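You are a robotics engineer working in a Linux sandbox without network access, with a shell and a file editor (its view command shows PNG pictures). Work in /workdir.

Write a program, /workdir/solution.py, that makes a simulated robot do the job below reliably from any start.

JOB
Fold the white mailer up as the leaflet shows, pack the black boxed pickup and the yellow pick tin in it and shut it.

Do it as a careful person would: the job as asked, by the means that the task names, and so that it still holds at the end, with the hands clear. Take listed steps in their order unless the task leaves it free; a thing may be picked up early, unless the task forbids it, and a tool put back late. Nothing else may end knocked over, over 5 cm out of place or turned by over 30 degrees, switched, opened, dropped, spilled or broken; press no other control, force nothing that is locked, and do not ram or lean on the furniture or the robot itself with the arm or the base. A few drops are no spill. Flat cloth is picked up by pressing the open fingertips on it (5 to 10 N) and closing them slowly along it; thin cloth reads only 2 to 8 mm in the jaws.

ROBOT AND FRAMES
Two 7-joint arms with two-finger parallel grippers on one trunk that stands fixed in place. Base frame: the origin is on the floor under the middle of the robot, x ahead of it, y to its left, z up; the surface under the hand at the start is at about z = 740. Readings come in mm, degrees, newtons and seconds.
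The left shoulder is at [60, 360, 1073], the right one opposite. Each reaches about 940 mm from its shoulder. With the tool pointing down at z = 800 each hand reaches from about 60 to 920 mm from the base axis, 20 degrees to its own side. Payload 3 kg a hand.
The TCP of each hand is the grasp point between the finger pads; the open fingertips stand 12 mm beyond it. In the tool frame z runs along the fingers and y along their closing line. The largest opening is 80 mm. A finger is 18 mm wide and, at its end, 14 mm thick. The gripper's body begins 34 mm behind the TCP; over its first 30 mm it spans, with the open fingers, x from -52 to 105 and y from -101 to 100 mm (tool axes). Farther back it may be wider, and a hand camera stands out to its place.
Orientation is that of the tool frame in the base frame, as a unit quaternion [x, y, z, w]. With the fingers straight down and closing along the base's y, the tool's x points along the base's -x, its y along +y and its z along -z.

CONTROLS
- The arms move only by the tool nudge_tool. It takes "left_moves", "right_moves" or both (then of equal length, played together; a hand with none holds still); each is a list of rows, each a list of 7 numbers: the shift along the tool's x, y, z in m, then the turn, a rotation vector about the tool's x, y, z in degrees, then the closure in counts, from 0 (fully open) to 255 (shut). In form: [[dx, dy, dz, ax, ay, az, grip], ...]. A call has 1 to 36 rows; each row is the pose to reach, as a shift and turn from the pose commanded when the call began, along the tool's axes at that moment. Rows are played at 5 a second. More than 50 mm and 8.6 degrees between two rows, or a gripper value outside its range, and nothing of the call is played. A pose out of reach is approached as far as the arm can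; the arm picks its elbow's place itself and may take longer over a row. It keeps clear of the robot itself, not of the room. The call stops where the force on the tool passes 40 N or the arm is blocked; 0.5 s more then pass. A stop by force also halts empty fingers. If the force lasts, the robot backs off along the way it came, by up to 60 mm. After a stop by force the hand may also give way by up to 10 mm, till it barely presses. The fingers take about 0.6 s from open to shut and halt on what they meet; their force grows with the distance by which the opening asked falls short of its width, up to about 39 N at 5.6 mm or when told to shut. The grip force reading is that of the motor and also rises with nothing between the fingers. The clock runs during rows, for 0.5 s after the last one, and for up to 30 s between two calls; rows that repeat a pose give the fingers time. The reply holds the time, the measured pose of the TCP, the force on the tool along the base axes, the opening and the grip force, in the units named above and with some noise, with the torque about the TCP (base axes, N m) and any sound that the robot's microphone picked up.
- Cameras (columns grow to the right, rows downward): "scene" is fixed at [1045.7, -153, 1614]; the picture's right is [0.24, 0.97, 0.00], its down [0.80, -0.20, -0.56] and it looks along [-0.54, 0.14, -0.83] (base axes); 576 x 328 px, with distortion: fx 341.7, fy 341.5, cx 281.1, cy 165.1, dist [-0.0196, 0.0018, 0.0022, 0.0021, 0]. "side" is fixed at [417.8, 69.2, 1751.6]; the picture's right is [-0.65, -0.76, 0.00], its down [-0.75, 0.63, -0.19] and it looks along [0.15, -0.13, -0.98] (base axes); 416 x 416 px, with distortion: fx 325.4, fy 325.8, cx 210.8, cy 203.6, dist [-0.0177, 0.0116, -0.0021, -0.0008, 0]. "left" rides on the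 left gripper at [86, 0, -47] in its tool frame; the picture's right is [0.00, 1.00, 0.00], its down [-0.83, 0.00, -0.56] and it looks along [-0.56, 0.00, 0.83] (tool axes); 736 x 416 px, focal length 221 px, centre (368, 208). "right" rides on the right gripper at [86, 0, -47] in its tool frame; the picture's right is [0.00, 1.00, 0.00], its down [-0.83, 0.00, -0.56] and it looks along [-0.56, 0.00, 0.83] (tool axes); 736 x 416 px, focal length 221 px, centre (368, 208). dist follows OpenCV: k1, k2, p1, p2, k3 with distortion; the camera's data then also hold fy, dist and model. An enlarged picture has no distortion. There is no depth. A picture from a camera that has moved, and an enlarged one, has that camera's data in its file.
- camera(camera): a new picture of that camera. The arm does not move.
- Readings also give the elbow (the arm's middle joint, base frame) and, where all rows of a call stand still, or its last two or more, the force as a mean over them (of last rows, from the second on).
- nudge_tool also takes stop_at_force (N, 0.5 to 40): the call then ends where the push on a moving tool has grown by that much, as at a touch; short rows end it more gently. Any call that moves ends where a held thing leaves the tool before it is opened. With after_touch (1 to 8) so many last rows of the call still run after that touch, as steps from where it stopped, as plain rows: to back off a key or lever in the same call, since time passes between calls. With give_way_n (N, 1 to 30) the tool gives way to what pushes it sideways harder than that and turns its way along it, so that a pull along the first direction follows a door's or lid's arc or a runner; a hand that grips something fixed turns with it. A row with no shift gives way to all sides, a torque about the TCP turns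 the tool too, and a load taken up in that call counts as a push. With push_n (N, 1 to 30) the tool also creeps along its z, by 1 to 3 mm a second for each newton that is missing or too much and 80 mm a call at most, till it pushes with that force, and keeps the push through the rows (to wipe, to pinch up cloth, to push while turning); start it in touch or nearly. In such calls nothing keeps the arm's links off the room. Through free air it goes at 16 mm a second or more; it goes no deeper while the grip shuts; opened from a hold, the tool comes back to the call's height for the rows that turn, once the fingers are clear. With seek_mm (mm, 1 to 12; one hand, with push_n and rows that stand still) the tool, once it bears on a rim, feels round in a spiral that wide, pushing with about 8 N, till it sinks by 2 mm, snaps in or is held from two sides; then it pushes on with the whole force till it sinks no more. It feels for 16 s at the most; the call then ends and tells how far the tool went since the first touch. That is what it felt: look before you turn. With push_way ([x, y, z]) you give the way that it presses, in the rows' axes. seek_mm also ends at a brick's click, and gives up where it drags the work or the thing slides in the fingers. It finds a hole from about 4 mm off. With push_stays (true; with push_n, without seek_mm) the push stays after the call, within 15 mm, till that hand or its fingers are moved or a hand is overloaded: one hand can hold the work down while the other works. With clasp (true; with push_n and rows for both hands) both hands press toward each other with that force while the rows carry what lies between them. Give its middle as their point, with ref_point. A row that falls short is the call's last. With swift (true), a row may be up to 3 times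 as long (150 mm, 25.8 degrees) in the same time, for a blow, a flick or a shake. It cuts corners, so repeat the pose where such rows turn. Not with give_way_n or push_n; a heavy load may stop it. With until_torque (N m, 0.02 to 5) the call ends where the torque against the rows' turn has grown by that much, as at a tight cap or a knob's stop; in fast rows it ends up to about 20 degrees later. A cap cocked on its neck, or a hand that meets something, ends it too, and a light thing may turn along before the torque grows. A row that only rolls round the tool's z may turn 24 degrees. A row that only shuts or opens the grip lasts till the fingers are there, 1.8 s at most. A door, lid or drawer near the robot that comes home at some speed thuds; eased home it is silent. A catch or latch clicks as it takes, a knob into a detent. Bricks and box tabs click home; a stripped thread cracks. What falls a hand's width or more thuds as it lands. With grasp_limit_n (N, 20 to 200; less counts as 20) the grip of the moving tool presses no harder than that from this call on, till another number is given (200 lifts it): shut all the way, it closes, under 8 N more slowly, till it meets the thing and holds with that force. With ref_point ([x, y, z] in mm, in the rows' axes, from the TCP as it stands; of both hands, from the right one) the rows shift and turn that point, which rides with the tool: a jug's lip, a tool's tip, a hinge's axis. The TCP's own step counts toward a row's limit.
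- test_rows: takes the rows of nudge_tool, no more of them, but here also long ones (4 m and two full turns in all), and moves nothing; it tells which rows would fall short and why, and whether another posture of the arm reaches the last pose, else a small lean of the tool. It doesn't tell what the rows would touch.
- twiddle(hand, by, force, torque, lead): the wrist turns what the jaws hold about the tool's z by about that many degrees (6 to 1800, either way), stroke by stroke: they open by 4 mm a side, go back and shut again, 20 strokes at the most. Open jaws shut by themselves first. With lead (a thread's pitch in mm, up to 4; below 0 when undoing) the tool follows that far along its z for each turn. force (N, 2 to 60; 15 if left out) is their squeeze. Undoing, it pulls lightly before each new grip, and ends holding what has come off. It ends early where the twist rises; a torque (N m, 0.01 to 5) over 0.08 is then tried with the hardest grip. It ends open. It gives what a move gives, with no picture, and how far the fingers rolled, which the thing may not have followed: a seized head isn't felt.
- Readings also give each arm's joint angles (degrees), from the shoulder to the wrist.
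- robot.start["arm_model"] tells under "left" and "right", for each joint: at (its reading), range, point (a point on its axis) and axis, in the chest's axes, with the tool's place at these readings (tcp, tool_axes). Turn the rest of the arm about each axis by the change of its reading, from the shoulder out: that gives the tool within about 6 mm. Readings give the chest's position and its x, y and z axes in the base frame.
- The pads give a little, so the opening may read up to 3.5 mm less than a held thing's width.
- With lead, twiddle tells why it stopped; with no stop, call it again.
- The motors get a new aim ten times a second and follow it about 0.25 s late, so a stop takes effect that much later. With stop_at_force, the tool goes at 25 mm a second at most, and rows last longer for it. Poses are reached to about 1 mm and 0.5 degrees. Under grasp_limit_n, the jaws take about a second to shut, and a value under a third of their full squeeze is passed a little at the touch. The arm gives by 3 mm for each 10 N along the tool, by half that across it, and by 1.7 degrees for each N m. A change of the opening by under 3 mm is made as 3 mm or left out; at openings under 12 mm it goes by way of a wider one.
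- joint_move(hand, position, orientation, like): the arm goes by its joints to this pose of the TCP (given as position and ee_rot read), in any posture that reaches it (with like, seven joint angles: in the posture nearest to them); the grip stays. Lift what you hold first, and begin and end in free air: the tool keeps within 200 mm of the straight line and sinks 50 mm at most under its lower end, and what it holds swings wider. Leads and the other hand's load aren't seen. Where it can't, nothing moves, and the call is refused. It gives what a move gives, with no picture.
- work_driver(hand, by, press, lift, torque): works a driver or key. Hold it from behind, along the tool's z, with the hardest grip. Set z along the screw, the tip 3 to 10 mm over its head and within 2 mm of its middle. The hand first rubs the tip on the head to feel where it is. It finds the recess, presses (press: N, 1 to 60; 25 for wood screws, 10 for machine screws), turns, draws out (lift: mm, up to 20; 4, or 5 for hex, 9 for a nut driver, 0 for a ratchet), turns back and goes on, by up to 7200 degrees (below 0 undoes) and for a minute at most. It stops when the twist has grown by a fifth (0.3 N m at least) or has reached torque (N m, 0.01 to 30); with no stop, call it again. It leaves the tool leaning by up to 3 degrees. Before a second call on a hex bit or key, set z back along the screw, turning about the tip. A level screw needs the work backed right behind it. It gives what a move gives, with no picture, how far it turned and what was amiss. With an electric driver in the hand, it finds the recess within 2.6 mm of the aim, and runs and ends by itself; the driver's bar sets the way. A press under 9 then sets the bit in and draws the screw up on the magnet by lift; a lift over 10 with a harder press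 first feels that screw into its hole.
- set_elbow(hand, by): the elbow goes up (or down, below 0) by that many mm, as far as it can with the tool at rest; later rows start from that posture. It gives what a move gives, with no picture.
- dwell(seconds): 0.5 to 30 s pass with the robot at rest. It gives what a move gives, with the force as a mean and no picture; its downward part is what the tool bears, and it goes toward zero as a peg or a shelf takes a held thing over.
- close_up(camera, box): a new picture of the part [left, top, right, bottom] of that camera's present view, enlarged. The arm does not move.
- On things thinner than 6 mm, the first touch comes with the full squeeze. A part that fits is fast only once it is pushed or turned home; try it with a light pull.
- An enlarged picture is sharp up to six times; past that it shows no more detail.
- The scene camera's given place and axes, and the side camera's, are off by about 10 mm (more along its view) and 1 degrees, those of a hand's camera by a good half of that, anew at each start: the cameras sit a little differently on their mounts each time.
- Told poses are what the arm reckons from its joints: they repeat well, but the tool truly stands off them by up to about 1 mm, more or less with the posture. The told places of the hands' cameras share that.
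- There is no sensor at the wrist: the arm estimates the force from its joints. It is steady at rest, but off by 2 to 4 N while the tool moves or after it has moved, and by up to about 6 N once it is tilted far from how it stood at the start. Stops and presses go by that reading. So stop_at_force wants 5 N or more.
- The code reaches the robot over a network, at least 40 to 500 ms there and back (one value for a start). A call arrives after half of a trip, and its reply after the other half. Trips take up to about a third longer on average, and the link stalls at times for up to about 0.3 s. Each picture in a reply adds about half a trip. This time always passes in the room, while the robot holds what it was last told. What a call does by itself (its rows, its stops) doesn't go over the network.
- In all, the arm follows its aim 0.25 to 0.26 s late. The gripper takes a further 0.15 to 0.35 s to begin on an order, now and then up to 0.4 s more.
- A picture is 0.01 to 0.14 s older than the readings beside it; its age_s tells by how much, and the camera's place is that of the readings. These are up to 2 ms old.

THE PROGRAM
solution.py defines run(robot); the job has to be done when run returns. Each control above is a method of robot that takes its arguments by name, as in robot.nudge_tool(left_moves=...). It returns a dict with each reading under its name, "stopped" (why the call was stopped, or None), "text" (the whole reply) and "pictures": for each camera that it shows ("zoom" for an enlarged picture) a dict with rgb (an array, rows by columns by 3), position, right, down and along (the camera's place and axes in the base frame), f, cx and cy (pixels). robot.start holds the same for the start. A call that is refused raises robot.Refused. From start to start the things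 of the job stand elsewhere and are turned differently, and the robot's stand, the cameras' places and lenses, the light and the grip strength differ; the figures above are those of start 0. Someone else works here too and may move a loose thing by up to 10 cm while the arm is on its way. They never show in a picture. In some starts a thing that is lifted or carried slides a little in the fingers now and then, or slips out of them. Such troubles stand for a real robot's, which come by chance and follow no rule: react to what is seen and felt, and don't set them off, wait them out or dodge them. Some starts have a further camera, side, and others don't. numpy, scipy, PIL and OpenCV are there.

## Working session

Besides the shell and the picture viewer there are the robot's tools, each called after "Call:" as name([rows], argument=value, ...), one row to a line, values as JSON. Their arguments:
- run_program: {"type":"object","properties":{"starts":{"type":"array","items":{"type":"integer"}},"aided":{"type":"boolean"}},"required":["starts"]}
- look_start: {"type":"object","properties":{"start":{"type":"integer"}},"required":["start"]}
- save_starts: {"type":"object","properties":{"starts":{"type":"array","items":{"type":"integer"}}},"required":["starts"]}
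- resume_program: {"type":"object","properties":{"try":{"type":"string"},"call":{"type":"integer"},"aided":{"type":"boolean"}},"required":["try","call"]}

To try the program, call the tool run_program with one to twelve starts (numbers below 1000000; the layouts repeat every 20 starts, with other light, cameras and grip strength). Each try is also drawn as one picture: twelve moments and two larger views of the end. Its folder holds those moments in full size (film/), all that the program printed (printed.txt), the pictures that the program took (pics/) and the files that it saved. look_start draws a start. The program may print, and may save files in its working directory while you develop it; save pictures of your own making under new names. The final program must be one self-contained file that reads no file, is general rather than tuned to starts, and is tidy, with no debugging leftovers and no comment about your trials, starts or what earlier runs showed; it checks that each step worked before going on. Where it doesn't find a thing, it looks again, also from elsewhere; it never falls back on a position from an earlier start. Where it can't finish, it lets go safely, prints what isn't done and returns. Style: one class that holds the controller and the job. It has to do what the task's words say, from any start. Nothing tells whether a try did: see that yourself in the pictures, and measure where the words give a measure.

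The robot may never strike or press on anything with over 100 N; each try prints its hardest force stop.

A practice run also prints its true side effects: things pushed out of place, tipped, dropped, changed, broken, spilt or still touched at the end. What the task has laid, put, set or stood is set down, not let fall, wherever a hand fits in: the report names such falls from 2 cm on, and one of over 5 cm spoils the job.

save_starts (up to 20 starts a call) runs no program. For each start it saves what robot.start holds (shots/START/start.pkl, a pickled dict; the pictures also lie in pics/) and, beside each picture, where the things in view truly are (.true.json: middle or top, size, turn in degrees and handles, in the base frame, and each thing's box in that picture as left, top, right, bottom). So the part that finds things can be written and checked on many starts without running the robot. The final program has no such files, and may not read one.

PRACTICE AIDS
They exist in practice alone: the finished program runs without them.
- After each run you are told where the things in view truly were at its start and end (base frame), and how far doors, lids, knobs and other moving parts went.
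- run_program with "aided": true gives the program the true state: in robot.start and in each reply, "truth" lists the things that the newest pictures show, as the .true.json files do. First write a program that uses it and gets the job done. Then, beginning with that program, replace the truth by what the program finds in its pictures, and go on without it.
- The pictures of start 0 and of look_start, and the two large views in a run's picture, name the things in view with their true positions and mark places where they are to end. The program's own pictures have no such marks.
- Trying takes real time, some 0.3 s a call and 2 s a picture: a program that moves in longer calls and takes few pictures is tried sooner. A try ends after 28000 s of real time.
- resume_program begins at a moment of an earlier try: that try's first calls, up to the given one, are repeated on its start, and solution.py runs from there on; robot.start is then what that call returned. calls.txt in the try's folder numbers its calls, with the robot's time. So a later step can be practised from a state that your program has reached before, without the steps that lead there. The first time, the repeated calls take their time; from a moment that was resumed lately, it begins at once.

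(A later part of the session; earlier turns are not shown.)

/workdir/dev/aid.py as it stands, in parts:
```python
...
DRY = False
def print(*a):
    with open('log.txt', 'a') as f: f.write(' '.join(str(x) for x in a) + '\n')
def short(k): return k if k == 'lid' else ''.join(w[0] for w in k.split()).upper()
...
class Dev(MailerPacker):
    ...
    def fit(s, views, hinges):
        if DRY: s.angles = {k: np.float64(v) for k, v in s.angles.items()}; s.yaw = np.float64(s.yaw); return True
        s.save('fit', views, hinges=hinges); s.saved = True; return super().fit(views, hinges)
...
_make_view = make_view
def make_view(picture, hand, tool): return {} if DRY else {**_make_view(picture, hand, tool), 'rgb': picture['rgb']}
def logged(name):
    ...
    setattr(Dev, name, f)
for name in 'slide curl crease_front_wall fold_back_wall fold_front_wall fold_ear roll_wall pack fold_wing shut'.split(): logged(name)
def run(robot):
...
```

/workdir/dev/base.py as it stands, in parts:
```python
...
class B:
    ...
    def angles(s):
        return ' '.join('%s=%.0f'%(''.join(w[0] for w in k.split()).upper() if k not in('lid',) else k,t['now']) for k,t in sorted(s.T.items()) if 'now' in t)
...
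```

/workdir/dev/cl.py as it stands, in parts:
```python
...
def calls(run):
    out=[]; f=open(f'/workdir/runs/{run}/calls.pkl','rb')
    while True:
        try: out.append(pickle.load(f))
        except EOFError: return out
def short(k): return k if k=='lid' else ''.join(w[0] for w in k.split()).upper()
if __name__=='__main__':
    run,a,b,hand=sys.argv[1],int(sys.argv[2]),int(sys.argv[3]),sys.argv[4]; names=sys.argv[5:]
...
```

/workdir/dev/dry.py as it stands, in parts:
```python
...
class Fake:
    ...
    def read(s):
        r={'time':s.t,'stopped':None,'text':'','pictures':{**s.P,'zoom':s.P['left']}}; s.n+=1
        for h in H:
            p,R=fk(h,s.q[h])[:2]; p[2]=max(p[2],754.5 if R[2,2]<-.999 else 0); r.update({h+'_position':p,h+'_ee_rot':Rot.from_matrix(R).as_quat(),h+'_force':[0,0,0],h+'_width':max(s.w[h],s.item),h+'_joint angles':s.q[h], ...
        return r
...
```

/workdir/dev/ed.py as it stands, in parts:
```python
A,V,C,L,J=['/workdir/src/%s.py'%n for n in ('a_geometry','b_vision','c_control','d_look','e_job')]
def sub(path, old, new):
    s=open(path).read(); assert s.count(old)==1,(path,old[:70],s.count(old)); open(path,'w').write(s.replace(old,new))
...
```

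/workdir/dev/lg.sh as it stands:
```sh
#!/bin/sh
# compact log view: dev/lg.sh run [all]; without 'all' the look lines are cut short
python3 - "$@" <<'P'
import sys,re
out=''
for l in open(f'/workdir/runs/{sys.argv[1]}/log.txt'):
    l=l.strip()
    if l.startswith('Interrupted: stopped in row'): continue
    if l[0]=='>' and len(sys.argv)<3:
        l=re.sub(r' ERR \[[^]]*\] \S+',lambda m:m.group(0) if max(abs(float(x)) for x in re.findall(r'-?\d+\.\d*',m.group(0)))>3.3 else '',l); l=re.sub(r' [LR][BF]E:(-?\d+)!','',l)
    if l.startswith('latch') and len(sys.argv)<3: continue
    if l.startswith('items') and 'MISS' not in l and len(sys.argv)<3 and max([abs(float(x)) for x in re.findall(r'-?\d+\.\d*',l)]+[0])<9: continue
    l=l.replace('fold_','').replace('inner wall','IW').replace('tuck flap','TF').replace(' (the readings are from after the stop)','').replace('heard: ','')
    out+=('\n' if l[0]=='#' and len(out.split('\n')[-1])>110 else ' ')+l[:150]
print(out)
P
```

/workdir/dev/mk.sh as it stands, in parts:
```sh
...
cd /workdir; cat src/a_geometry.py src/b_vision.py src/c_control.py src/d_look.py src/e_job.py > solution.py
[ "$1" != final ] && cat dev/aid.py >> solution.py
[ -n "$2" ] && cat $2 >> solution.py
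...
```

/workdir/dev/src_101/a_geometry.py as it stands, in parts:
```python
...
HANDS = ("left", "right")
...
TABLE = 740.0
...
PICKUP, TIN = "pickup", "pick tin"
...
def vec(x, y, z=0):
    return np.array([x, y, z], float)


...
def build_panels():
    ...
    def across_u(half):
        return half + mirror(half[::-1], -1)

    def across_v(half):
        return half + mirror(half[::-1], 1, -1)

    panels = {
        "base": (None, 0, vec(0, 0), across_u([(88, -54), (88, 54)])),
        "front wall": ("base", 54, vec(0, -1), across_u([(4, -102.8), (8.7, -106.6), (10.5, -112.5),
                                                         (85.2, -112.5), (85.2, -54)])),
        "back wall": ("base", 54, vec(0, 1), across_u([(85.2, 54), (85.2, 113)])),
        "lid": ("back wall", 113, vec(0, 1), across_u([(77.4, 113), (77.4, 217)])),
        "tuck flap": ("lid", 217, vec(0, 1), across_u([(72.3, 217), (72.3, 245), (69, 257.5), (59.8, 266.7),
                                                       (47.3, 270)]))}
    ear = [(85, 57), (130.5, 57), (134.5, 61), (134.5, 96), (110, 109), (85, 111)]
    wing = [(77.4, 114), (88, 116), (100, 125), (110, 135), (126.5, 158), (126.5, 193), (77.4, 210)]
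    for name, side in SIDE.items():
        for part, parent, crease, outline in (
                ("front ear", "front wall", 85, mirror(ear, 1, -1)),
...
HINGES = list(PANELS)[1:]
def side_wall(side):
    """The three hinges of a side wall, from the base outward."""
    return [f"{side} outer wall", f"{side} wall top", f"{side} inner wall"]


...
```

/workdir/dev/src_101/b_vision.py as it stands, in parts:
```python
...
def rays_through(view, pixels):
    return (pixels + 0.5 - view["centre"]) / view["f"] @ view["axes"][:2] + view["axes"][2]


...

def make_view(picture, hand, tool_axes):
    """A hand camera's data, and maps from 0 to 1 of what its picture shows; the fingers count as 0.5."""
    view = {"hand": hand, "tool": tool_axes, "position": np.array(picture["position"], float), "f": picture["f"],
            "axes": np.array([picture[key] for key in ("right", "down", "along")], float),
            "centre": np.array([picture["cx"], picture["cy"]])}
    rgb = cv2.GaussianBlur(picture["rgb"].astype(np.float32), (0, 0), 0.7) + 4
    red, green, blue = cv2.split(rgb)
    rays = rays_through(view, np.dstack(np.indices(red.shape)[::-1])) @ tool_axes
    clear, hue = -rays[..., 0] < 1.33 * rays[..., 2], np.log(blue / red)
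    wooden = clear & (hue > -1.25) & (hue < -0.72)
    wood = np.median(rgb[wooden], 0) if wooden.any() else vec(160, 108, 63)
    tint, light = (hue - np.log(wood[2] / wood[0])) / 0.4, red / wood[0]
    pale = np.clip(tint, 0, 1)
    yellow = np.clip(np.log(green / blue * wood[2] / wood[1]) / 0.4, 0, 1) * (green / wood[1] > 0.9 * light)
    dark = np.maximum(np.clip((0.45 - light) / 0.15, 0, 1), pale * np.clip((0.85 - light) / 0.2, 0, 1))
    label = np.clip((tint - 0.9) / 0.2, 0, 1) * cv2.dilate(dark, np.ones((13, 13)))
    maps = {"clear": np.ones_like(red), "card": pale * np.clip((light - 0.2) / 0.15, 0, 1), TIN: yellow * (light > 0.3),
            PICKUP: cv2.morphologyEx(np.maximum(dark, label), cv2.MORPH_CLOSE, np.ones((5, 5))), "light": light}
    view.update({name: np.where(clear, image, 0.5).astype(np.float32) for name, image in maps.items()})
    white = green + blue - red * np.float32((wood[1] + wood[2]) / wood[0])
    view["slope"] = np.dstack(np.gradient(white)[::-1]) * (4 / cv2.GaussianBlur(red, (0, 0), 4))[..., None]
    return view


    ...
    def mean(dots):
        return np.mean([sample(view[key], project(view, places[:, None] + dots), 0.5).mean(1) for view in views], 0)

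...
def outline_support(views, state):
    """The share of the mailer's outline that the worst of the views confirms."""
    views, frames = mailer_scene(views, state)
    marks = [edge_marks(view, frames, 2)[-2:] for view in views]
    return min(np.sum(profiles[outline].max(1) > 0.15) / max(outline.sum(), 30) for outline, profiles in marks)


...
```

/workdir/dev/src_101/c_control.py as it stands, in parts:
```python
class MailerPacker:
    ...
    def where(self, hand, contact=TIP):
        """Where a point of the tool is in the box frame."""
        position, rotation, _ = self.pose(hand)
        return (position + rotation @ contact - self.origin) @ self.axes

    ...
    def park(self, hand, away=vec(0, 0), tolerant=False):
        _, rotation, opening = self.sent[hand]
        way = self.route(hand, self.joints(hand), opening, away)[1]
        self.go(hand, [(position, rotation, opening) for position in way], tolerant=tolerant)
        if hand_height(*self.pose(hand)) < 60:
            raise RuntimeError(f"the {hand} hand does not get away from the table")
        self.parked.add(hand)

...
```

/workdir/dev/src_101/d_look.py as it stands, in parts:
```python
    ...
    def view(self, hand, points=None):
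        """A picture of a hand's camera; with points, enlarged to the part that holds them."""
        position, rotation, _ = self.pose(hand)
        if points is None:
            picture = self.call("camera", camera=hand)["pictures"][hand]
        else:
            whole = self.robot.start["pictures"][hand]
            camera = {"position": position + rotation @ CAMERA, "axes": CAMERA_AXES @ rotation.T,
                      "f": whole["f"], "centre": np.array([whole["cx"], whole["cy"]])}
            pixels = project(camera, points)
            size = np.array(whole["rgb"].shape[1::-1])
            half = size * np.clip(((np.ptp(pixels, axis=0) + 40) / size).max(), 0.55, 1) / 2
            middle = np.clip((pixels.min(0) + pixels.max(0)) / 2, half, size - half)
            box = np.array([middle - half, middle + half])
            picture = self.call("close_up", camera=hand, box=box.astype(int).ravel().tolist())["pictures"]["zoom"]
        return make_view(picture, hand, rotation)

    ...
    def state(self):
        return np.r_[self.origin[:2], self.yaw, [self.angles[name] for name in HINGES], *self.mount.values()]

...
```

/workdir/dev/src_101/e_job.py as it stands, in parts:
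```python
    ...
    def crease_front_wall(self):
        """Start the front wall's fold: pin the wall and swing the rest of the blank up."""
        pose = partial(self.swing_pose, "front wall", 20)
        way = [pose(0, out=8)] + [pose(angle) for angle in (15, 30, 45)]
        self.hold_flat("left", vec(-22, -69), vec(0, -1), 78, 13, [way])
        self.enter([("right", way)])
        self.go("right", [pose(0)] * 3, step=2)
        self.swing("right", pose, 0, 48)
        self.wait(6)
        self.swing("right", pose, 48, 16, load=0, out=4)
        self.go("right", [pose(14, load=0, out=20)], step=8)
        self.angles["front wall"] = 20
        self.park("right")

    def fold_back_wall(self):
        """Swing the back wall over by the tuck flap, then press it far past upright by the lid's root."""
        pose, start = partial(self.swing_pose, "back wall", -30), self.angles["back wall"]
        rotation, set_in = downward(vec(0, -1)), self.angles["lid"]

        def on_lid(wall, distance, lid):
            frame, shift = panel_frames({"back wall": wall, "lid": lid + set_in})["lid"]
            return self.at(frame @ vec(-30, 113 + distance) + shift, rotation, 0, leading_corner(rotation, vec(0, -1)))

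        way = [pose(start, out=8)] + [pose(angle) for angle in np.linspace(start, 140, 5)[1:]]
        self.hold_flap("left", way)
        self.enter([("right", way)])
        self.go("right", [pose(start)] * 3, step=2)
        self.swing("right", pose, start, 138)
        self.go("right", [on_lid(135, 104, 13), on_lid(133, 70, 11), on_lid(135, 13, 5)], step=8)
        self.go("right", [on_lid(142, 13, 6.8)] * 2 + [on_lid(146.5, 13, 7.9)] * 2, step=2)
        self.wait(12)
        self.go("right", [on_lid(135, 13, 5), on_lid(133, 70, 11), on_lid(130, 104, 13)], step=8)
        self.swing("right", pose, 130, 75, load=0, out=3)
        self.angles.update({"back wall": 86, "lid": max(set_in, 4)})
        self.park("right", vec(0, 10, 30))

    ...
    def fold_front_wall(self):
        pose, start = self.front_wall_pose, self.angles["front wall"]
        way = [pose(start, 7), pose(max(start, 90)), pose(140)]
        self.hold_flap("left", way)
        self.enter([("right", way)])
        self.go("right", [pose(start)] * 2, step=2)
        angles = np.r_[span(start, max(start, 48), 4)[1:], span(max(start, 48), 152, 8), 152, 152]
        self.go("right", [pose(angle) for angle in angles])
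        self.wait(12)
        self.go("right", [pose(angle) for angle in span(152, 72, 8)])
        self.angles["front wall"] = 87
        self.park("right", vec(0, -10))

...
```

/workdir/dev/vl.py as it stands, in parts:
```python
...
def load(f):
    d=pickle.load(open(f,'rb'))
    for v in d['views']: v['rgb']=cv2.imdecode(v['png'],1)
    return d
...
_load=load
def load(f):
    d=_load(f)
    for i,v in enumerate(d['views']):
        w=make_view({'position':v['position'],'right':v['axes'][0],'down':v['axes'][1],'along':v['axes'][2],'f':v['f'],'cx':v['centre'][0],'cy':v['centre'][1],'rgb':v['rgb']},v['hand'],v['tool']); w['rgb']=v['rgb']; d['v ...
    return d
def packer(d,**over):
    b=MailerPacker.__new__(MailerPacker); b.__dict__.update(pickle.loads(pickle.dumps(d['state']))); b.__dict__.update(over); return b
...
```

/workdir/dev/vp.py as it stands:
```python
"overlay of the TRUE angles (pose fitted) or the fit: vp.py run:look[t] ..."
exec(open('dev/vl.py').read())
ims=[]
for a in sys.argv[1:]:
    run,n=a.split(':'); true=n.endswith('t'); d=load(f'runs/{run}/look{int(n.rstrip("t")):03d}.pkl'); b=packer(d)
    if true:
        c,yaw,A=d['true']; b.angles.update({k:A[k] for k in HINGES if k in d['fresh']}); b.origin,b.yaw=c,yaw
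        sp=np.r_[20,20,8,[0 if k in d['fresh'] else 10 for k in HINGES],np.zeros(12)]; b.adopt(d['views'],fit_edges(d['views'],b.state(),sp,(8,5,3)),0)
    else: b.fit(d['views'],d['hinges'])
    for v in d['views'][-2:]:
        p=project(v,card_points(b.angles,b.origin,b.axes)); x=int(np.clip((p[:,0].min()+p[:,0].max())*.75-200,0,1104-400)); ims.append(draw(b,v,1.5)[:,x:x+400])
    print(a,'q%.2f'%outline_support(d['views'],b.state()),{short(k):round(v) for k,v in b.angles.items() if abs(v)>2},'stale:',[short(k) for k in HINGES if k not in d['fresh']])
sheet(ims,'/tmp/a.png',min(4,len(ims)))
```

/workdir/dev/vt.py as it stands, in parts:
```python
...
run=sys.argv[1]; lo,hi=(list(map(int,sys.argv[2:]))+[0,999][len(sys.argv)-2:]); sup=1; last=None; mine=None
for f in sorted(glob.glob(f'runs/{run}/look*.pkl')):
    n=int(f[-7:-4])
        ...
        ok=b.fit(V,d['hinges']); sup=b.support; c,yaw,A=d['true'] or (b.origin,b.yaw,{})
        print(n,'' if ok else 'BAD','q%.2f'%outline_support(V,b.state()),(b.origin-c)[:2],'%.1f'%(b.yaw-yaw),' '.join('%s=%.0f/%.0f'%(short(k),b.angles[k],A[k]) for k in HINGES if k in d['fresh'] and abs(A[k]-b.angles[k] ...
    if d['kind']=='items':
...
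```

View /tmp/a.png

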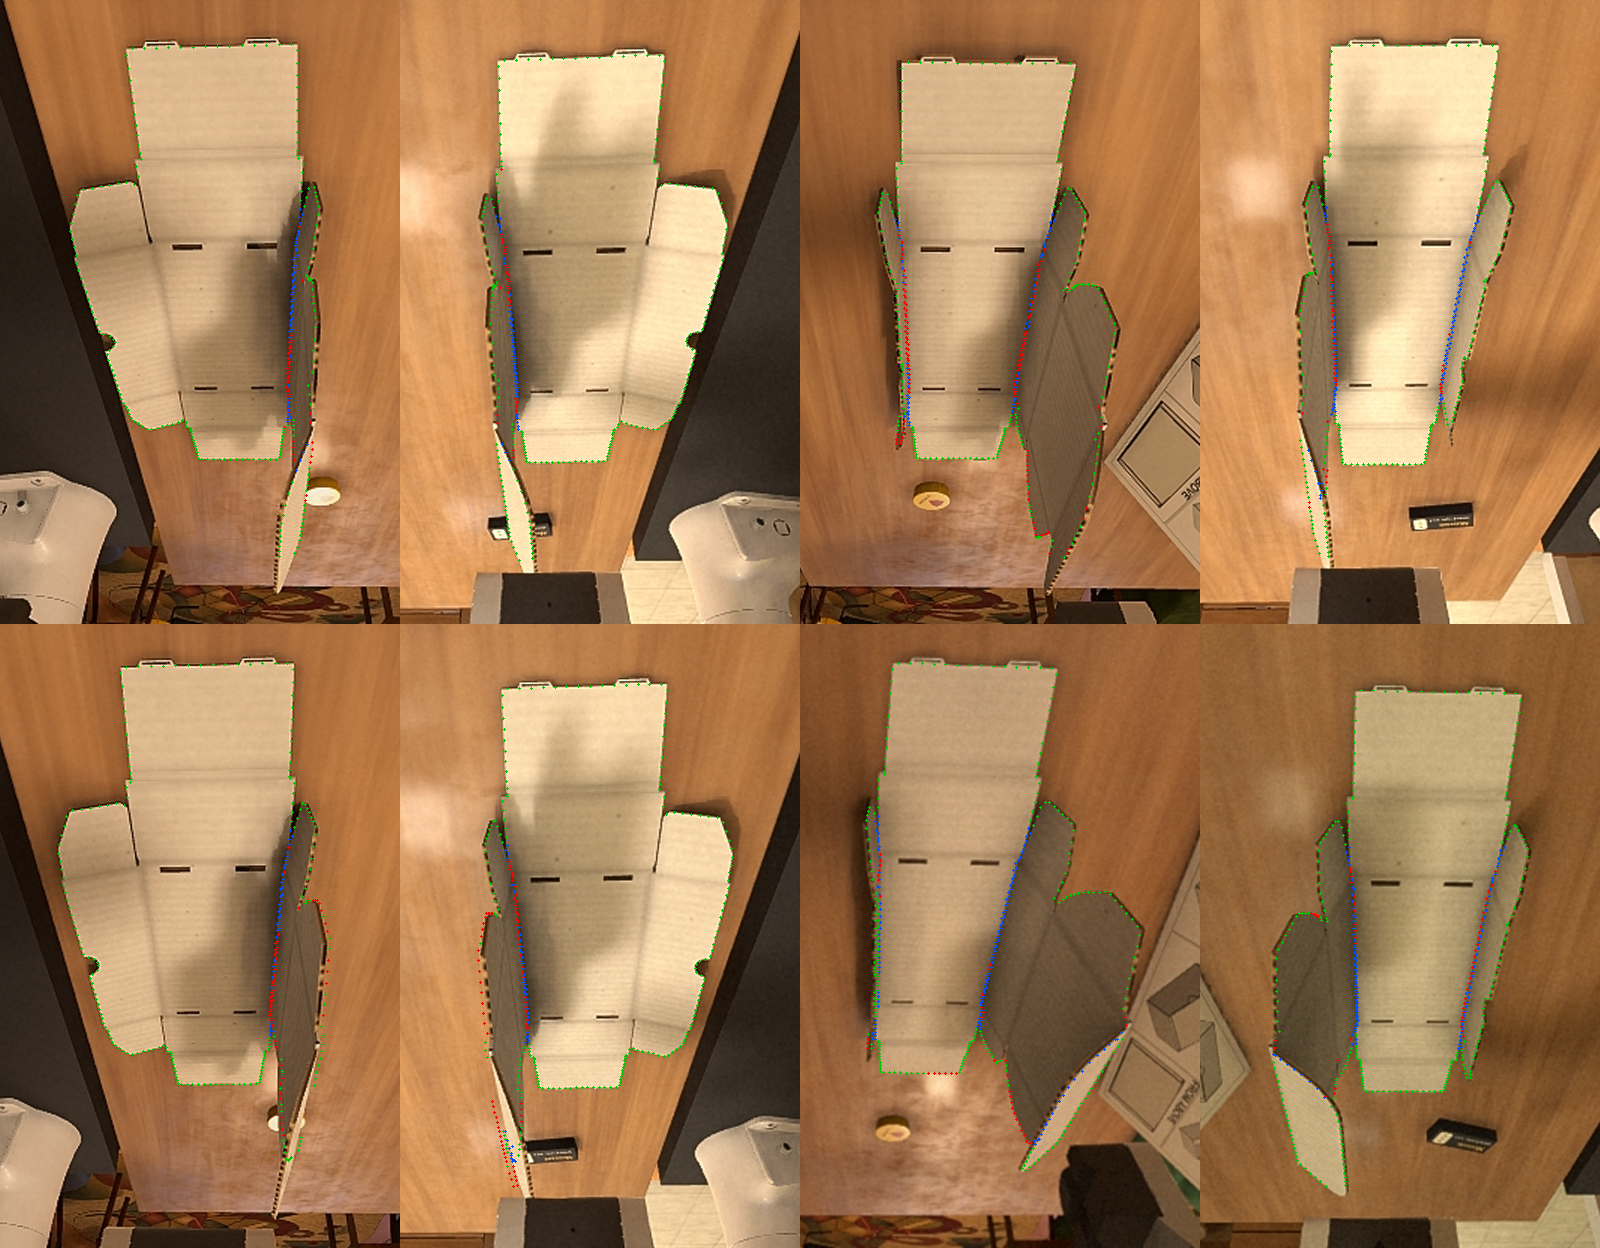

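```bash
cd /workdir && cat dev/ed.py && PYTHONPATH=dev python3 - <<'E'
from ed import *
sub(V,'''def make_view(picture, hand, tool_axes):
    """A hand camera's data, and maps from 0 to 1 of what its picture shows; the fingers count as 0.5."""''','''def make_view(picture, hand, tool_axes, near, far):
    """A hand camera's data, and maps from 0 to 1 of what its picture shows.

    The fingers count as 0.5, and so does what is pale outside the free table from x = near to far.
    """''')
sub(V,'''    rays = rays_through(view, np.dstack(np.indices(red.shape)[::-1])) @ tool_axes
    clear, hue = -rays[..., 0] < 1.33 * rays[..., 2], np.log(blue / red)
''','''    rays = rays_through(view, np.dstack(np.indices(red.shape)[::-1]))
    x = view["position"][0] + (view["position"][2] - TABLE) * rays[..., 0] / np.maximum(-rays[..., 2], 0.01)
    clear, hue = rays @ tool_axes @ vec(1, 0, 1.33) > 0, np.log(blue / red)
''')
sub(V,'''    maps = {"clear": np.ones_like(red), "card": pale * np.clip((light - 0.2) / 0.15, 0, 1), TIN: yellow * (light > 0.3),
            PICKUP: cv2.morphologyEx(np.maximum(dark, label), cv2.MORPH_CLOSE, np.ones((5, 5))), "light": light}
''','''    card = np.minimum(pale * np.clip((light - 0.2) / 0.15, 0, 1), np.where((near < x) & (x < far - 10), 1, 0.5))
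    maps = {"clear": np.ones_like(red), "light": light, "card": card, TIN: yellow * (light > 0.3),
            PICKUP: cv2.morphologyEx(np.maximum(dark, label), cv2.MORPH_CLOSE, np.ones((5, 5)))}
''')
sub(L,"return make_view(picture, hand, rotation)","return make_view(picture, hand, rotation, self.near, self.far)")
sub(J,'''        self.angles.update({"back wall": 86, "lid": max(set_in, 4)})
''','''        self.angles.update({"back wall": 86, "lid": max(set_in, 4), "left back ear": -10, "right back ear": -10})
''')
sub(J,'''        self.angles["front wall"] = 87
''','''        self.angles.update({"front wall": 87, "left front ear": -11, "right front ear": -11})
''')
sub(J,'''        self.angles["front wall"] = 20
        self.park("right")''','''        self.angles["front wall"] = 20
        self.park("right", vec(0, 0, 70))''')
sub('dev/vl.py',"v['hand'],v['tool']); w","v['hand'],v['tool'],d['state']['near'] or 0,d['state']['far'] or 2000); w")
sub('dev/aid.py',"def make_view(picture, hand, tool): return {} if DRY else {**_make_view(picture, hand, tool), 'rgb'","def make_view(picture, *a): return {} if DRY else {**_make_view(picture, *a), 'rgb'")
sub('dev/vs.py','''        if 'look_hinges' in G''','''        if run<'102' and op!=lastop and op in ('fold_back_wall','fold_front_wall'): b.angles.update({f'{h} {op[5:-5]} ear':-10 for h in HANDS})
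        lastop=op
        if 'look_hinges' in G''')
sub('dev/vs.py',"lasttime=None","lastop=None")
E
cat > dev/vs.py <<'E'
"sequential replay of a run's looks with the present vision: vs.py run [run...]; work's own updates are applied to my estimate"
exec(open('dev/vl.py').read())
sys.path.insert(0,'dev'); from cl import calls
def replay(run,verbose):
    C=[c for c in calls(run) if 'time' in c['reply']]; times=np.array([c['reply']['time'] for c in C]); mine=None; sup=1; out=[]; last=0; pose=None
    for f in sorted(glob.glob(f'runs/{run}/look*.pkl')):
        n=int(f[-7:-4]); d=_load(f)
        if d['kind']!='fit': continue
        d=load(f); t=time.process_time(); b=packer(d,support=sup); V=d['views']; hinges=tuple(h for h in d['hinges'] if h!='back wall')
        i=np.searchsorted(times,d['time']+1e-6); op=C[i-1]['op']
        if op=='fold_back_wall' : hinges+=('back wall',)
        if mine is not None:
            states=[c['state']['angles'] for c in C[last:i]]+[d['state']['angles']]
            for a,e in zip(states,states[1:]):
                changed=[k for k in HINGES if a[k]!=e[k]]
                if len(changed)<=5:
                    for k in changed:
                        if float(e[k])==round(e[k]) or (op=='curl' and len(changed)==1): mine[k]=e[k] if float(e[k])==round(e[k]) else 14+0.4*mine[k]
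                    if run<'102' and op=='fold_back_wall' and 'back wall' in changed and e['back wall']==86: mine.update({f'{h} back ear':-10 for h in HANDS},lid=4)
                    if run<'102' and op=='fold_front_wall' and changed==['front wall'] and e['front wall']==87: mine.update({f'{h} front ear':-11 for h in HANDS})
            b.angles=dict(mine)
        last=i
        if b.angles['back wall']>45 and 'back wall' not in hinges: hinges+=('back wall',)
        ok=b.fit(V,hinges); sup=b.support; mine=dict(b.angles); c,yaw,A=d['true']
        for h in HANDS:
            if op=='roll_wall' and mine[f'{h} outer wall']>80: mine.update(dict.fromkeys(side_wall(h),90))
        err={k:b.angles[k]-A[k] for k in HINGES if k in d['fresh'] and not ('ear' in k and A[k]>88.5)}; q=outline_support(V,b.state())
        out.append(dict(run=run,n=n,ok=ok,q=q,err=err,op=op,shift=(b.origin-c)[:2],angles=dict(b.angles),true=A))
        if verbose and (not ok or q<0.78 or max(map(abs,err.values()),default=0)>5): print(run[-7:],n,op[:10],'' if ok else 'BAD','q%.2f'%q,(b.origin-c)[:2],'BW%.0f lid%.0f TF%.0f |'%tuple(b.angles[k] for k in ('back wall','lid','tuck flap')),' '.join('%s=%.0f/%.0f'%(short(k),b.angles[k],A[k]) for k in err if abs(err[k])>5),'%.1fs'%(time.process_time()-t),flush=True)
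    return out
if __name__=='__main__':
    for run in sys.argv[1:]:
        o=replay(run,1); pickle.dump(o,open(f'/tmp/vs_{run}.pkl','wb')); print(run,'looks',len(o),'mean q %.3f'%np.mean([x['q'] for x in o]),'bad',sum(not x['ok'] for x in o),'errs>5:',sum(abs(e)>5 for x in o for e in x['err'].values()))
E
cat > dev/vsall.sh <<'E'
#!/bin/bash
# replay runs on two cores
cd /workdir; a=(); b=(); i=0; for r in "$@"; do if ((i%2)); then b+=($r); else a+=($r); fi; i=$((i+1)); done
OMP_NUM_THREADS=1 python3 dev/vs.py ${a[@]} > /tmp/o1 2>&1 & OMP_NUM_THREADS=1 python3 dev/vs.py ${b[@]} > /tmp/o2 2>&1; wait; cat /tmp/o1 /tmp/o2 | cut -c1-170
E
chmod +x dev/vsall.sh; time dev/vsall.sh 101_start{30,38,20,24,32,33,34,29}
```

```text
A,V,C,L,J=['/workdir/src/%s.py'%n for n in ('a_geometry','b_vision','c_control','d_look','e_job')]
def sub(path, old, new):
    s=open(path).read(); assert s.count(old)==1,(path,old[:70],s.count(old)); open(path,'w').write(s.replace(old,new))
def between(path, a, b, new):
    s=open(path).read(); i=s.index(a); j=s.index(b,i); open(path,'w').write(s[:i]+new+s[j:])
start30 16 fold_front  q0.92 [-0.3 -2.2] BW82 lid3 TF21 | RLW=-4/1 0.4s
start30 19 fold_front  q0.91 [-0.8 -1.9] BW82 lid2 TF23 | LFE=-6/-13 0.4s
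start30 36 roll_wall  q0.82 [ 0.2 -1.8] BW79 lid1 TF24 | LIW=7/12 0.8s
start30 37 roll_wall  q0.83 [-0.5 -1.8] BW79 lid0 TF24 | LIW=4/12 0.7s
start30 38 roll_wall  q0.83 [-0.2 -2. ] BW79 lid1 TF24 | LIW=4/12 0.7s
start30 39 roll_wall  q0.85 [-0.  -1.8] BW79 lid1 TF24 | LIW=4/12 0.7s
101_start30 looks 29 mean q 0.900 bad 0 errs>5: 6
start20 11 fold_back_  q0.88 [-1.7  0.1] BW85 lid4 TF24 | RBE=-5/-11 0.6s
start20 26 roll_wall  q0.77 [-2.4 -0.5] BW89 lid-0 TF22 |  0.4s
start20 29 pack  q0.78 [-2.4 -0.4] BW89 lid1 TF22 |  0.3s
start20 37 pack  q0.77 [-2.5 -0.4] BW89 lid1 TF22 |  0.3s
start20 39 fold_wing  q0.76 [-2.3 -0. ] BW89 lid-1 TF22 |  0.5s
101_start20 looks 25 mean q 0.873 bad 0 errs>5: 1
start32 25 fold_ear  q0.78 [1.4 0.8] BW77 lid1 TF20 |  0.5s
start32 30 roll_wall  q0.77 [1.9 1. ] BW89 lid-1 TF24 |  0.5s
start32 31 roll_wall  q0.76 [1.5 0.8] BW89 lid1 TF22 |  0.5s
start32 34 pack  q0.73 [1.5 1. ] BW89 lid-0 TF22 |  0.3s
start32 38 pack  q0.73 [1.5 1.2] BW90 lid-1 TF22 |  0.3s
start32 41 fold_wing  q0.75 [1.4 1.4] BW89 lid-0 TF22 |  0.5s
101_start32 looks 29 mean q 0.877 bad 0 errs>5: 0
start34 15 fold_front  q0.77 [ 0.8 -0.8] BW76 lid1 TF26 |  0.4s
start34 17 curl  q0.77 [ 0.6 -0.1] BW76 lid1 TF25 |  0.4s
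start34 20 curl  q0.78 [ 1.2 -1.1] BW76 lid1 TF26 |  0.4s
start34 27 roll_wall  q0.69 [ 0.9 -0.8] BW89 lid0 TF21 |  5.5s
start34 30 pack  q0.70 [ 1.  -1.2] BW89 lid0 TF21 |  0.3s
start34 34 pack  q0.67 [ 0.9 -1. ] BW90 lid0 TF21 |  0.3s
start34 36 fold_wing  q0.71 [ 0.7 -0.6] BW90 lid0 TF21 |  0.4s
start34 37 fold_wing  q0.66 [ 0.6 -1. ] BW90 lid-1 TF21 |  0.4s
start34 38 fold_wing  q0.73 [ 1.  -1.1] BW90 lid-1 TF22 |  0.4s
101_start34 looks 26 mean q 0.832 bad 0 errs>5: 0
start38 18 slide  q0.80 [-1.1  0.4] BW74 lid2 TF23 | TF=23/66 0.3s
start38 19 slide  q0.73 [-1.3  0.7] BW73 lid2 TF23 | TF=23/64 0.3s
start38 20 fold_front  q0.78 [-0.9  0.3] BW73 lid2 TF32 | TF=32/64 0.4s
start38 22 curl  q0.78 [-0.9  1. ] BW74 lid3 TF34 | TF=34/64 0.4s
start38 23 curl  q0.84 [-0.7  1.1] BW74 lid3 TF35 | TF=35/64 0.4s
start38 24 curl  q0.77 [-0.7  0.9] BW74 lid4 TF34 | TF=34/64 0.4s
start38 25 curl  q0.77 [-0.5  0.6] BW74 lid4 TF34 | TF=34/64 0.4s
start38 26 fold_ear  q0.87 [-1.1  0.8] BW78 lid4 TF41 | TF=41/63 0.5s
start38 27 fold_ear  q0.89 [-1.   0.9] BW78 lid3 TF43 | TF=43/63 0.5s
start38 28 fold_ear  q0.88 [-1.   0.9] BW78 lid3 TF46 | TF=46/62 0.5s
start38 55 fold_wing  q0.85 [-1.5  0.1] BW87 lid3 TF49 | RIW=97/92 0.4s
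101_start38 looks 35 mean q 0.894 bad 0 errs>5: 11
101_start24 looks 25 mean q 0.901 bad 0 errs>5: 0
start33 31 pack  q0.77 [-1.3 -1.5] BW88 lid3 TF20 |  0.3s
101_start33 looks 22 mean q 0.878 bad 0 errs>5: 0
start29 10 crease_fro BAD q0.07 [27.1 29.1] BW0 lid0 TF16 |  5.3s
start29 12 crease_fro  q0.96 [-0.6 -0.8] BW7 lid-1 TF15 | BW=7/1 2.9s
start29 13 crease_fro  q0.96 [-1.  -0.9] BW8 lid-3 TF17 | BW=8/-0 0.3s
start29 17 fold_back_  q0.83 [-1.1 -0.9] BW70 lid17 TF16 | lid=17/10 RLW=6/-0 0.6s
101_start29 looks 12 mean q 0.878 bad 1 errs>5: 4
real	1m4.794s
user	1m56.506s
sys	0m0.464s
```

```bash
cd /workdir && python3 dev/vp.py 101_start34:34t 101_start30:37t 101_start38:19t 101_start29:12t
```

```text
101_start34:34t q0.70 {'FW': 90, 'BW': 89, 'TF': 20, 'LFE': 90, 'LBE': 87, 'LOW': 90, 'LWT': 87, 'LIW': 92, 'RFE': 92, 'RBE': 90, 'ROW': 90, 'RWT': 88, 'RIW': 91} stale: ['FW', 'BW', 'LBE', 'RFE']
101_start30:37t q0.82 {'FW': 88, 'BW': 79, 'lid': 2, 'TF': 20, 'LFE': 90, 'LBE': 85, 'LIW': 12, 'RFE': 88, 'RBE': 84, 'RIW': 13} stale: ['FW', 'BW', 'LOW', 'ROW']
101_start38:19t q0.86 {'FW': 18, 'BW': 73, 'lid': 4, 'TF': 64, 'LBE': -10, 'RBE': -10} stale: ['FW', 'BW', 'RFE', 'ROW']
101_start29:12t q0.77 {'FW': 11, 'TF': 16, 'LLW': 13, 'RFE': -2, 'RWT': 3} stale: ['LLW', 'RFE', 'RWT', 'RIW']
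```

View /tmp/a.png

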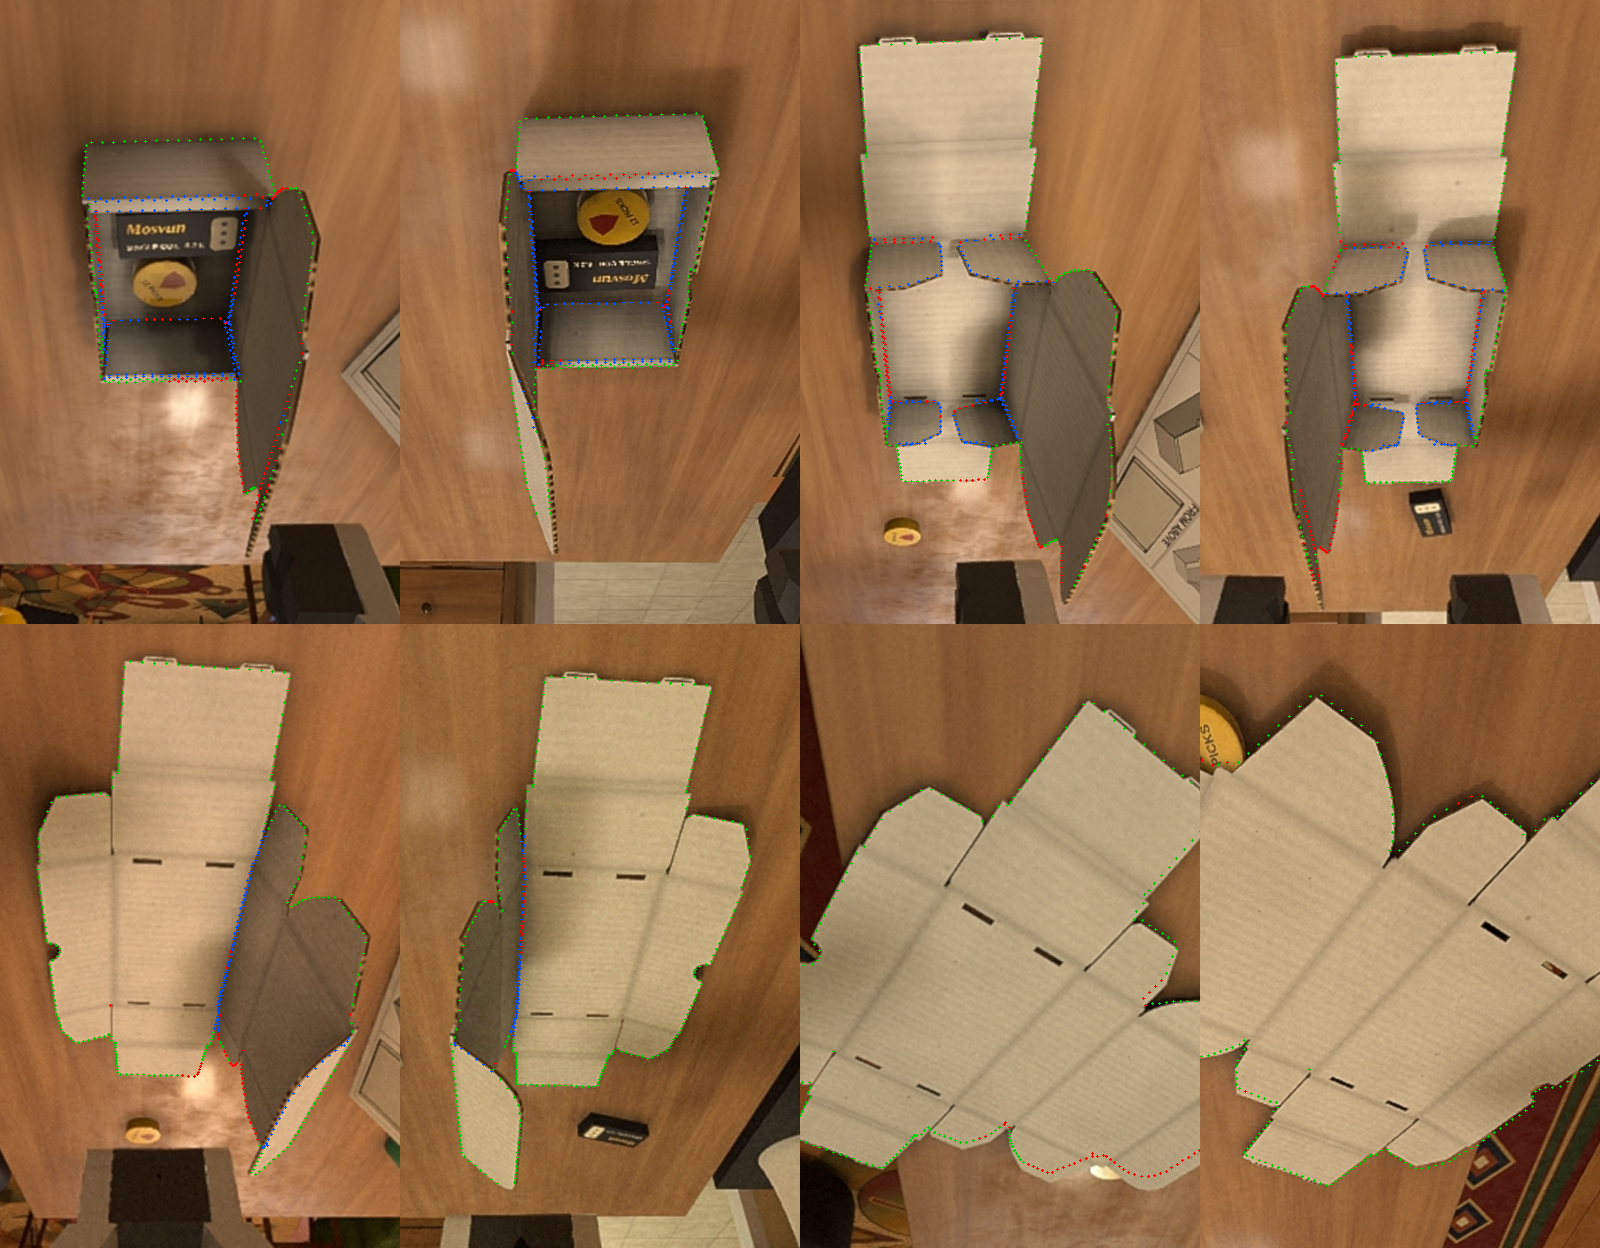

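```bash
cd /workdir && for s in 38 32 24; do echo == $s; dev/lg.sh 101_start$s | cut -c1-700; done; cat /tmp/sl.py
```

```text
== 38
 >1 327,-69,-102  q1.00 >2 327,-69,-103  q1.00 table 183..621 (card 197..605) [array([621.6, 118.8]), array([ 665.5, -298.9])]
#17 slide [297.9 -20. ] STOP 26 row 2 (right hand):  64 N (t >5 322,-62,-101  q1.00 #37 slide [297.9 -20. ] STOP 45 row 3 (right hand):  54 N (t >6 322,-62,-101  q1.00
#56 slide [297.9 -20. ] STOP 65 row 3 (right hand):  56 N (t >7 318,-55,-99  q1.00 #76 slide [297.9 -20. ] STOP 84 row 3 (right hand):  42 N (t >8 318,-53,-99  q1.00
#95 slide [297.9 -20. ] STOP 103 row 4 (right hand):  40 N (t >9 315,-50,-98  q1.00 #114 slide [297.9 -20. ] STOP 122 row 3 (right hand):  42 N (t >10 315,-50,-98  q1.00
#133 slide [297.9 -20. ] STOP 142 row 2 (right hand):  48 N (t >11 312,-45,-97  q1.00 #153 slide [297.9 -20. ] STOP 161 row 3 (right hand):  41 N (t >12 311,-43,-97  q1.00
#172 curl TF >13 307,-43,-97 TF=4 q1.00 #190 curl TF >14 301,-42,-97 TF=17 q1.00 #208 crease_front_wall >15 300,-43,-97 FW=20 q1.00
#230 back_wall >16 300,-44,-97 BW=87 lid=5 TF=20 LBE=-9 RBE=-3 q0.88 #261 slide [445.9 -40. ] STOP 269 row 3 (right hand):  40 N (t ROUTE right 19 [55.3 -6.7 17.8] >18 301,-45,-97 BW=74 lid=3 TF=23 RBE=-9 q0.80 TF:66!
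#280 slide [445.9 -40. ] >19 431,-43,-94  q0.73 TF:64! #305 front_wall >20 438,-44,-92 FW=86 BW=50 LFE=-8 LBE=-1 RFE=-8 q0.59 TF:64!
#331 curl left IW >22 439,-50,-92 BW=45 TF=31 LLW=-6 LIW=10 q0.56 TF:64! LLW:0! #351 curl left IW >23 439,-51,-92 BW=74 TF=64 LBE=-10 LLW=-0 LIW=20 q0.93
#371 curl right IW >24 440,-46,-92 RIW=15 q0.90 #391 curl right IW >25 440,-45,-92 RIW=24 q0.89 #409 ear right back >26 440,-44,-92 BW=78 LIW=9 RBE=85 q0.91
#429 ear right front >27 438,-45,-93 RFE=89 q0.85 #450 ear left back >28 438,-45,-93 LBE=83 RIW=11 q0.93 #470 ear left front >29 436,-45,-93 LFE=91 q0.84
#497 roll_wall left click, click >31 438,-51,-90 FW=90 BW=88 TF=51 LOW=89 LWT=90 LIW=90 q0.79 #533 roll_wall right click, click >32 442,-44,-94 BW=90 lid=-2 ROW=90 RWT=90 RIW=88 q0.82
#575 pack pick tin STOP 582 row 4 (right hand): the arm was blocked (arm near the robot's body); >35 442,-44,-94  q0.78
#601 pack pick tin >39 442,-44,-94  q0.43 BAD TF:66! >40 442,-44,-94  q0.36 BAD TF:66! >41 442,-44,-94  q0.43 BAD TF:66! >42 442,-44,-94  q0.32 BAD TF:66! >43 463,-45,-88 lid=1 TF=66 LIW=87 q0.93 LIW:92! inside44 pick tin True
#650 pack pickup >47 463,-45,-88  q0.42 BAD TF:61! LIW:92! >48 463,-45,-88  q0.37 BAD TF:61! LIW:92! >49 463,-45,-88  q0.46 BAD TF:61! >50 463,-45,-88  q0.35 BAD TF:61! >51 471,-40,-93 TF=61 q0.91 inside52 pickup True
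#693 wing left STOP 696 row 3 (right hand):  40 N (t ROUTE right 7 [ 30.6 -53.9 106.5] >53 471,-40,-93  q0.49 BAD TF:50! >54 471,-40,-93  q0.39 BAD TF:50! >55 471,-40,-93  q0.42 BAD TF:50! >56 471,-40,-93  q0.31 BAD TF:50! >57 471,-40,-93  q0.43 BAD TF:50! >58 471,-40,-93  q0.37 BAD TF:50! Not done: the mailer is not to be seen as it should be; the mailer is not packed and shut. END 1831 s cpu 122
== 32
 >1 325,-135,-96  q0.99 >2 328,-135,-95  q0.99 table 235..687 (card 209..606) [array([697.4,  18.2]), array([ 682.7, -401.5])]
#17 slide [ 363.8 -130. ] STOP 25 row 3 (right hand):  40 N (t >5 331,-136,-95  q1.00 #36 slide [ 363.8 -130. ] STOP 45 row 3 (right hand):  46 N (t >6 336,-136,-95  q1.00
#56 slide [ 363.8 -130. ] STOP 66 row 2 (right hand):  54 N (t >7 346,-134,-94  q1.00 #77 slide [ 363.8 -130. ] STOP 85 row 2 (right hand):  40 N (t >8 348,-135,-94  q1.00
#96 slide [ 363.8 -130. ] STOP 104 row 2 (right hand):  41 N (t >9 348,-136,-94  q1.00 #115 slide [ 363.8 -130. ] STOP 123 row 2 (right hand):  40 N (t >10 349,-136,-94  q1.00
#134 slide [ 363.8 -130. ] STOP 142 row 2 (right hand):  44 N (t >11 350,-137,-94  q1.00 #153 curl TF >12 348,-137,-94 TF=14 q1.00
#171 curl TF >13 343,-137,-94 TF=23 q1.00 #190 crease_front_wall >14 343,-137,-94 FW=19 q1.00 #212 back_wall >15 343,-137,-94 BW=84 lid=7 LBE=-8 q0.84 lid:2! items16 pickup err [-13.2   0.9] 3 pick tin err [5.8 1.9] -0
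#243 slide [ 465. -140.] STOP 251 row 4 (right hand):  52 N (t >17 349,-139,-94 BW=81 TF=21 RLW=3 q0.82 lid:1! #262 slide [ 465. -140.] >18 457,-141,-92 lid=2 TF=23 LBE=-11 RBE=-10 RLW=0 q0.86
#287 front_wall >19 461,-141,-91 FW=88 RFE=-12 q0.81 items20 pickup err [-12.2   0.3] 3 pick tin err [5.8 1.3] -0
#313 curl left IW >21 460,-144,-91 LFE=-13 LIW=13 q0.84 #333 curl left IW >22 462,-144,-90 LIW=23 q0.83 #351 curl right IW >23 460,-139,-90 RIW=13 q0.83
#369 curl right IW >24 459,-138,-90 RIW=23 q0.83 #387 ear right back >25 458,-138,-90 BW=77 TF=20 LIW=11 RBE=89 q0.78
#406 ear right front >26 460,-138,-90 RFE=89 q0.79 #427 ear left back >27 460,-137,-90 TF=27 LBE=84 RIW=11 q0.84 TF:23!
#447 ear left front >28 461,-137,-89 LFE=90 q0.82 TF:23! #474 roll_wall left click, click >30 461,-137,-89 BW=89 TF=24 LOW=89 LWT=90 LIW=91 q0.76
#510 roll_wall right click, click >31 462,-138,-88 ROW=90 RWT=90 RIW=88 q0.75 items32 pickup err [-12.2   0.8] 3 pick tin err [5.8 1.8] -0
#552 pack pick tin >34 462,-138,-88  q0.72 inside35 pick tin True #583 pack pickup >38 463,-138,-89 lid=-1 q0.73 inside39 pickup False inside40 pickup True
#611 wing left >41 464,-137,-89 LLW=88 q0.75 #632 wing right >42 465,-135,-88 RFE=92 RLW=88 q0.82 #653 shut >43 455,-136,-88 lid=91 TF=75 q0.92 END 1667 s cpu 45
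== 24
 >1 379,5,-36  q1.00 >2 379,6,-36  q1.00 table 184..622 (card 182..598) [array([669.3, 200.1]), array([ 618.1, -216.7])]
#17 slide [298.9 -20. ] >5 314,-20,-82  q0.99 #42 slide [298.9 -20. ] >6 302,-21,-88  q1.00 #67 curl TF >7 302,-21,-88 TF=8 q1.00
#85 curl TF >8 298,-22,-88 TF=24 q1.00 #103 crease_front_wall >9 297,-20,-88 FW=25 q1.00 #125 back_wall >10 299,-21,-88 FW=18 BW=80 lid=16 TF=17 q0.91 lid:4! TF:21!
#156 slide [446.9   0. ] STOP 164 row 3 (left hand):  40 N (th >12 302,-20,-88 BW=76 lid=20 q0.90 lid:4! TF:21!
#175 slide [446.9   0. ] STOP 183 row 7 (left hand):  40 N (th >13 316,-17,-88 LLW=3 RLW=4 q0.83 lid:4! TF:21! RLW:0!
#194 slide [446.9   0. ] >14 438,-1,-90 BW=80 lid=9 TF=20 LBE=-7 RBE=-6 q0.85 lid:4! RLW:0! #219 front_wall >15 440,-1,-89 FW=88 BW=83 lid=4 LBE=-10 LLW=-0 RFE=-12 RBE=-10 RLW=1 q0.84
#245 curl left IW >17 441,-5,-90 LIW=12 q0.84 #265 curl left IW >18 441,-7,-90 LIW=21 q0.82 #283 curl right IW >19 441,-4,-89 RIW=12 q0.80
#301 curl right IW >20 439,-1,-89 RIW=21 q0.83 #319 ear right back >21 439,-2,-89 BW=78 TF=24 LIW=11 RBE=90 q0.86
#338 ear right front >22 438,-2,-89 RFE=90 q0.85 #359 ear left back >23 438,-2,-89 lid=1 LBE=84 RIW=10 q0.86 TF:21!
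#378 ear left front >24 437,-2,-88 LFE=88 q0.87 #405 roll_wall left click, click >26 437,-1,-88 BW=88 LOW=89 LWT=90 LIW=91 q0.93
#441 roll_wall right click, click >27 436,-1,-87 TF=21 ROW=90 RWT=90 RIW=88 q0.81 #483 pack pick tin >30 437,-1,-87 RBE=87 q0.84 inside31 pick tin True
#514 pack pickup >34 436,-1,-87  q0.83 RIW:91! inside35 pickup True #540 wing left >36 436,-1,-87 LLW=88 LIW=88 q0.80 RIW:91!
#561 wing right >37 436,3,-86 RLW=88 q0.87 RIW:92! #582 shut >38 426,1,-86 BW=91 lid=90 TF=82 q0.96 RIW:92! END 1523 s cpu 49
import sys; sys.path.insert(0,'dev')
from cl import *
for run in sys.argv[1:]:
    C=calls(run)
    for i,c in enumerate(C):
        if c['op']=='slide' and 'push_n' in c['kw']:
            r=c['reply']; p=C[i-1]['reply']
            print(run[-2:],c['n'],len(c['kw']['left_moves']),(r.get('stopped') or 'ok')[11:30],'dt %.1f'%(r['time']-p['time']))
            for h in ('left','right'):
                R=Rotation.from_quat(r[h+'_ee_rot']).as_matrix()
                print('    ',h[0],np.array(p[h+'_position']),'d',np.array(r[h+'_position'])-p[h+'_position'],'F0',np.array(p[h+'_force']),'F',np.array(r[h+'_force']),'q',np.round(r[h+'_joint angles']).astype(int))
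```

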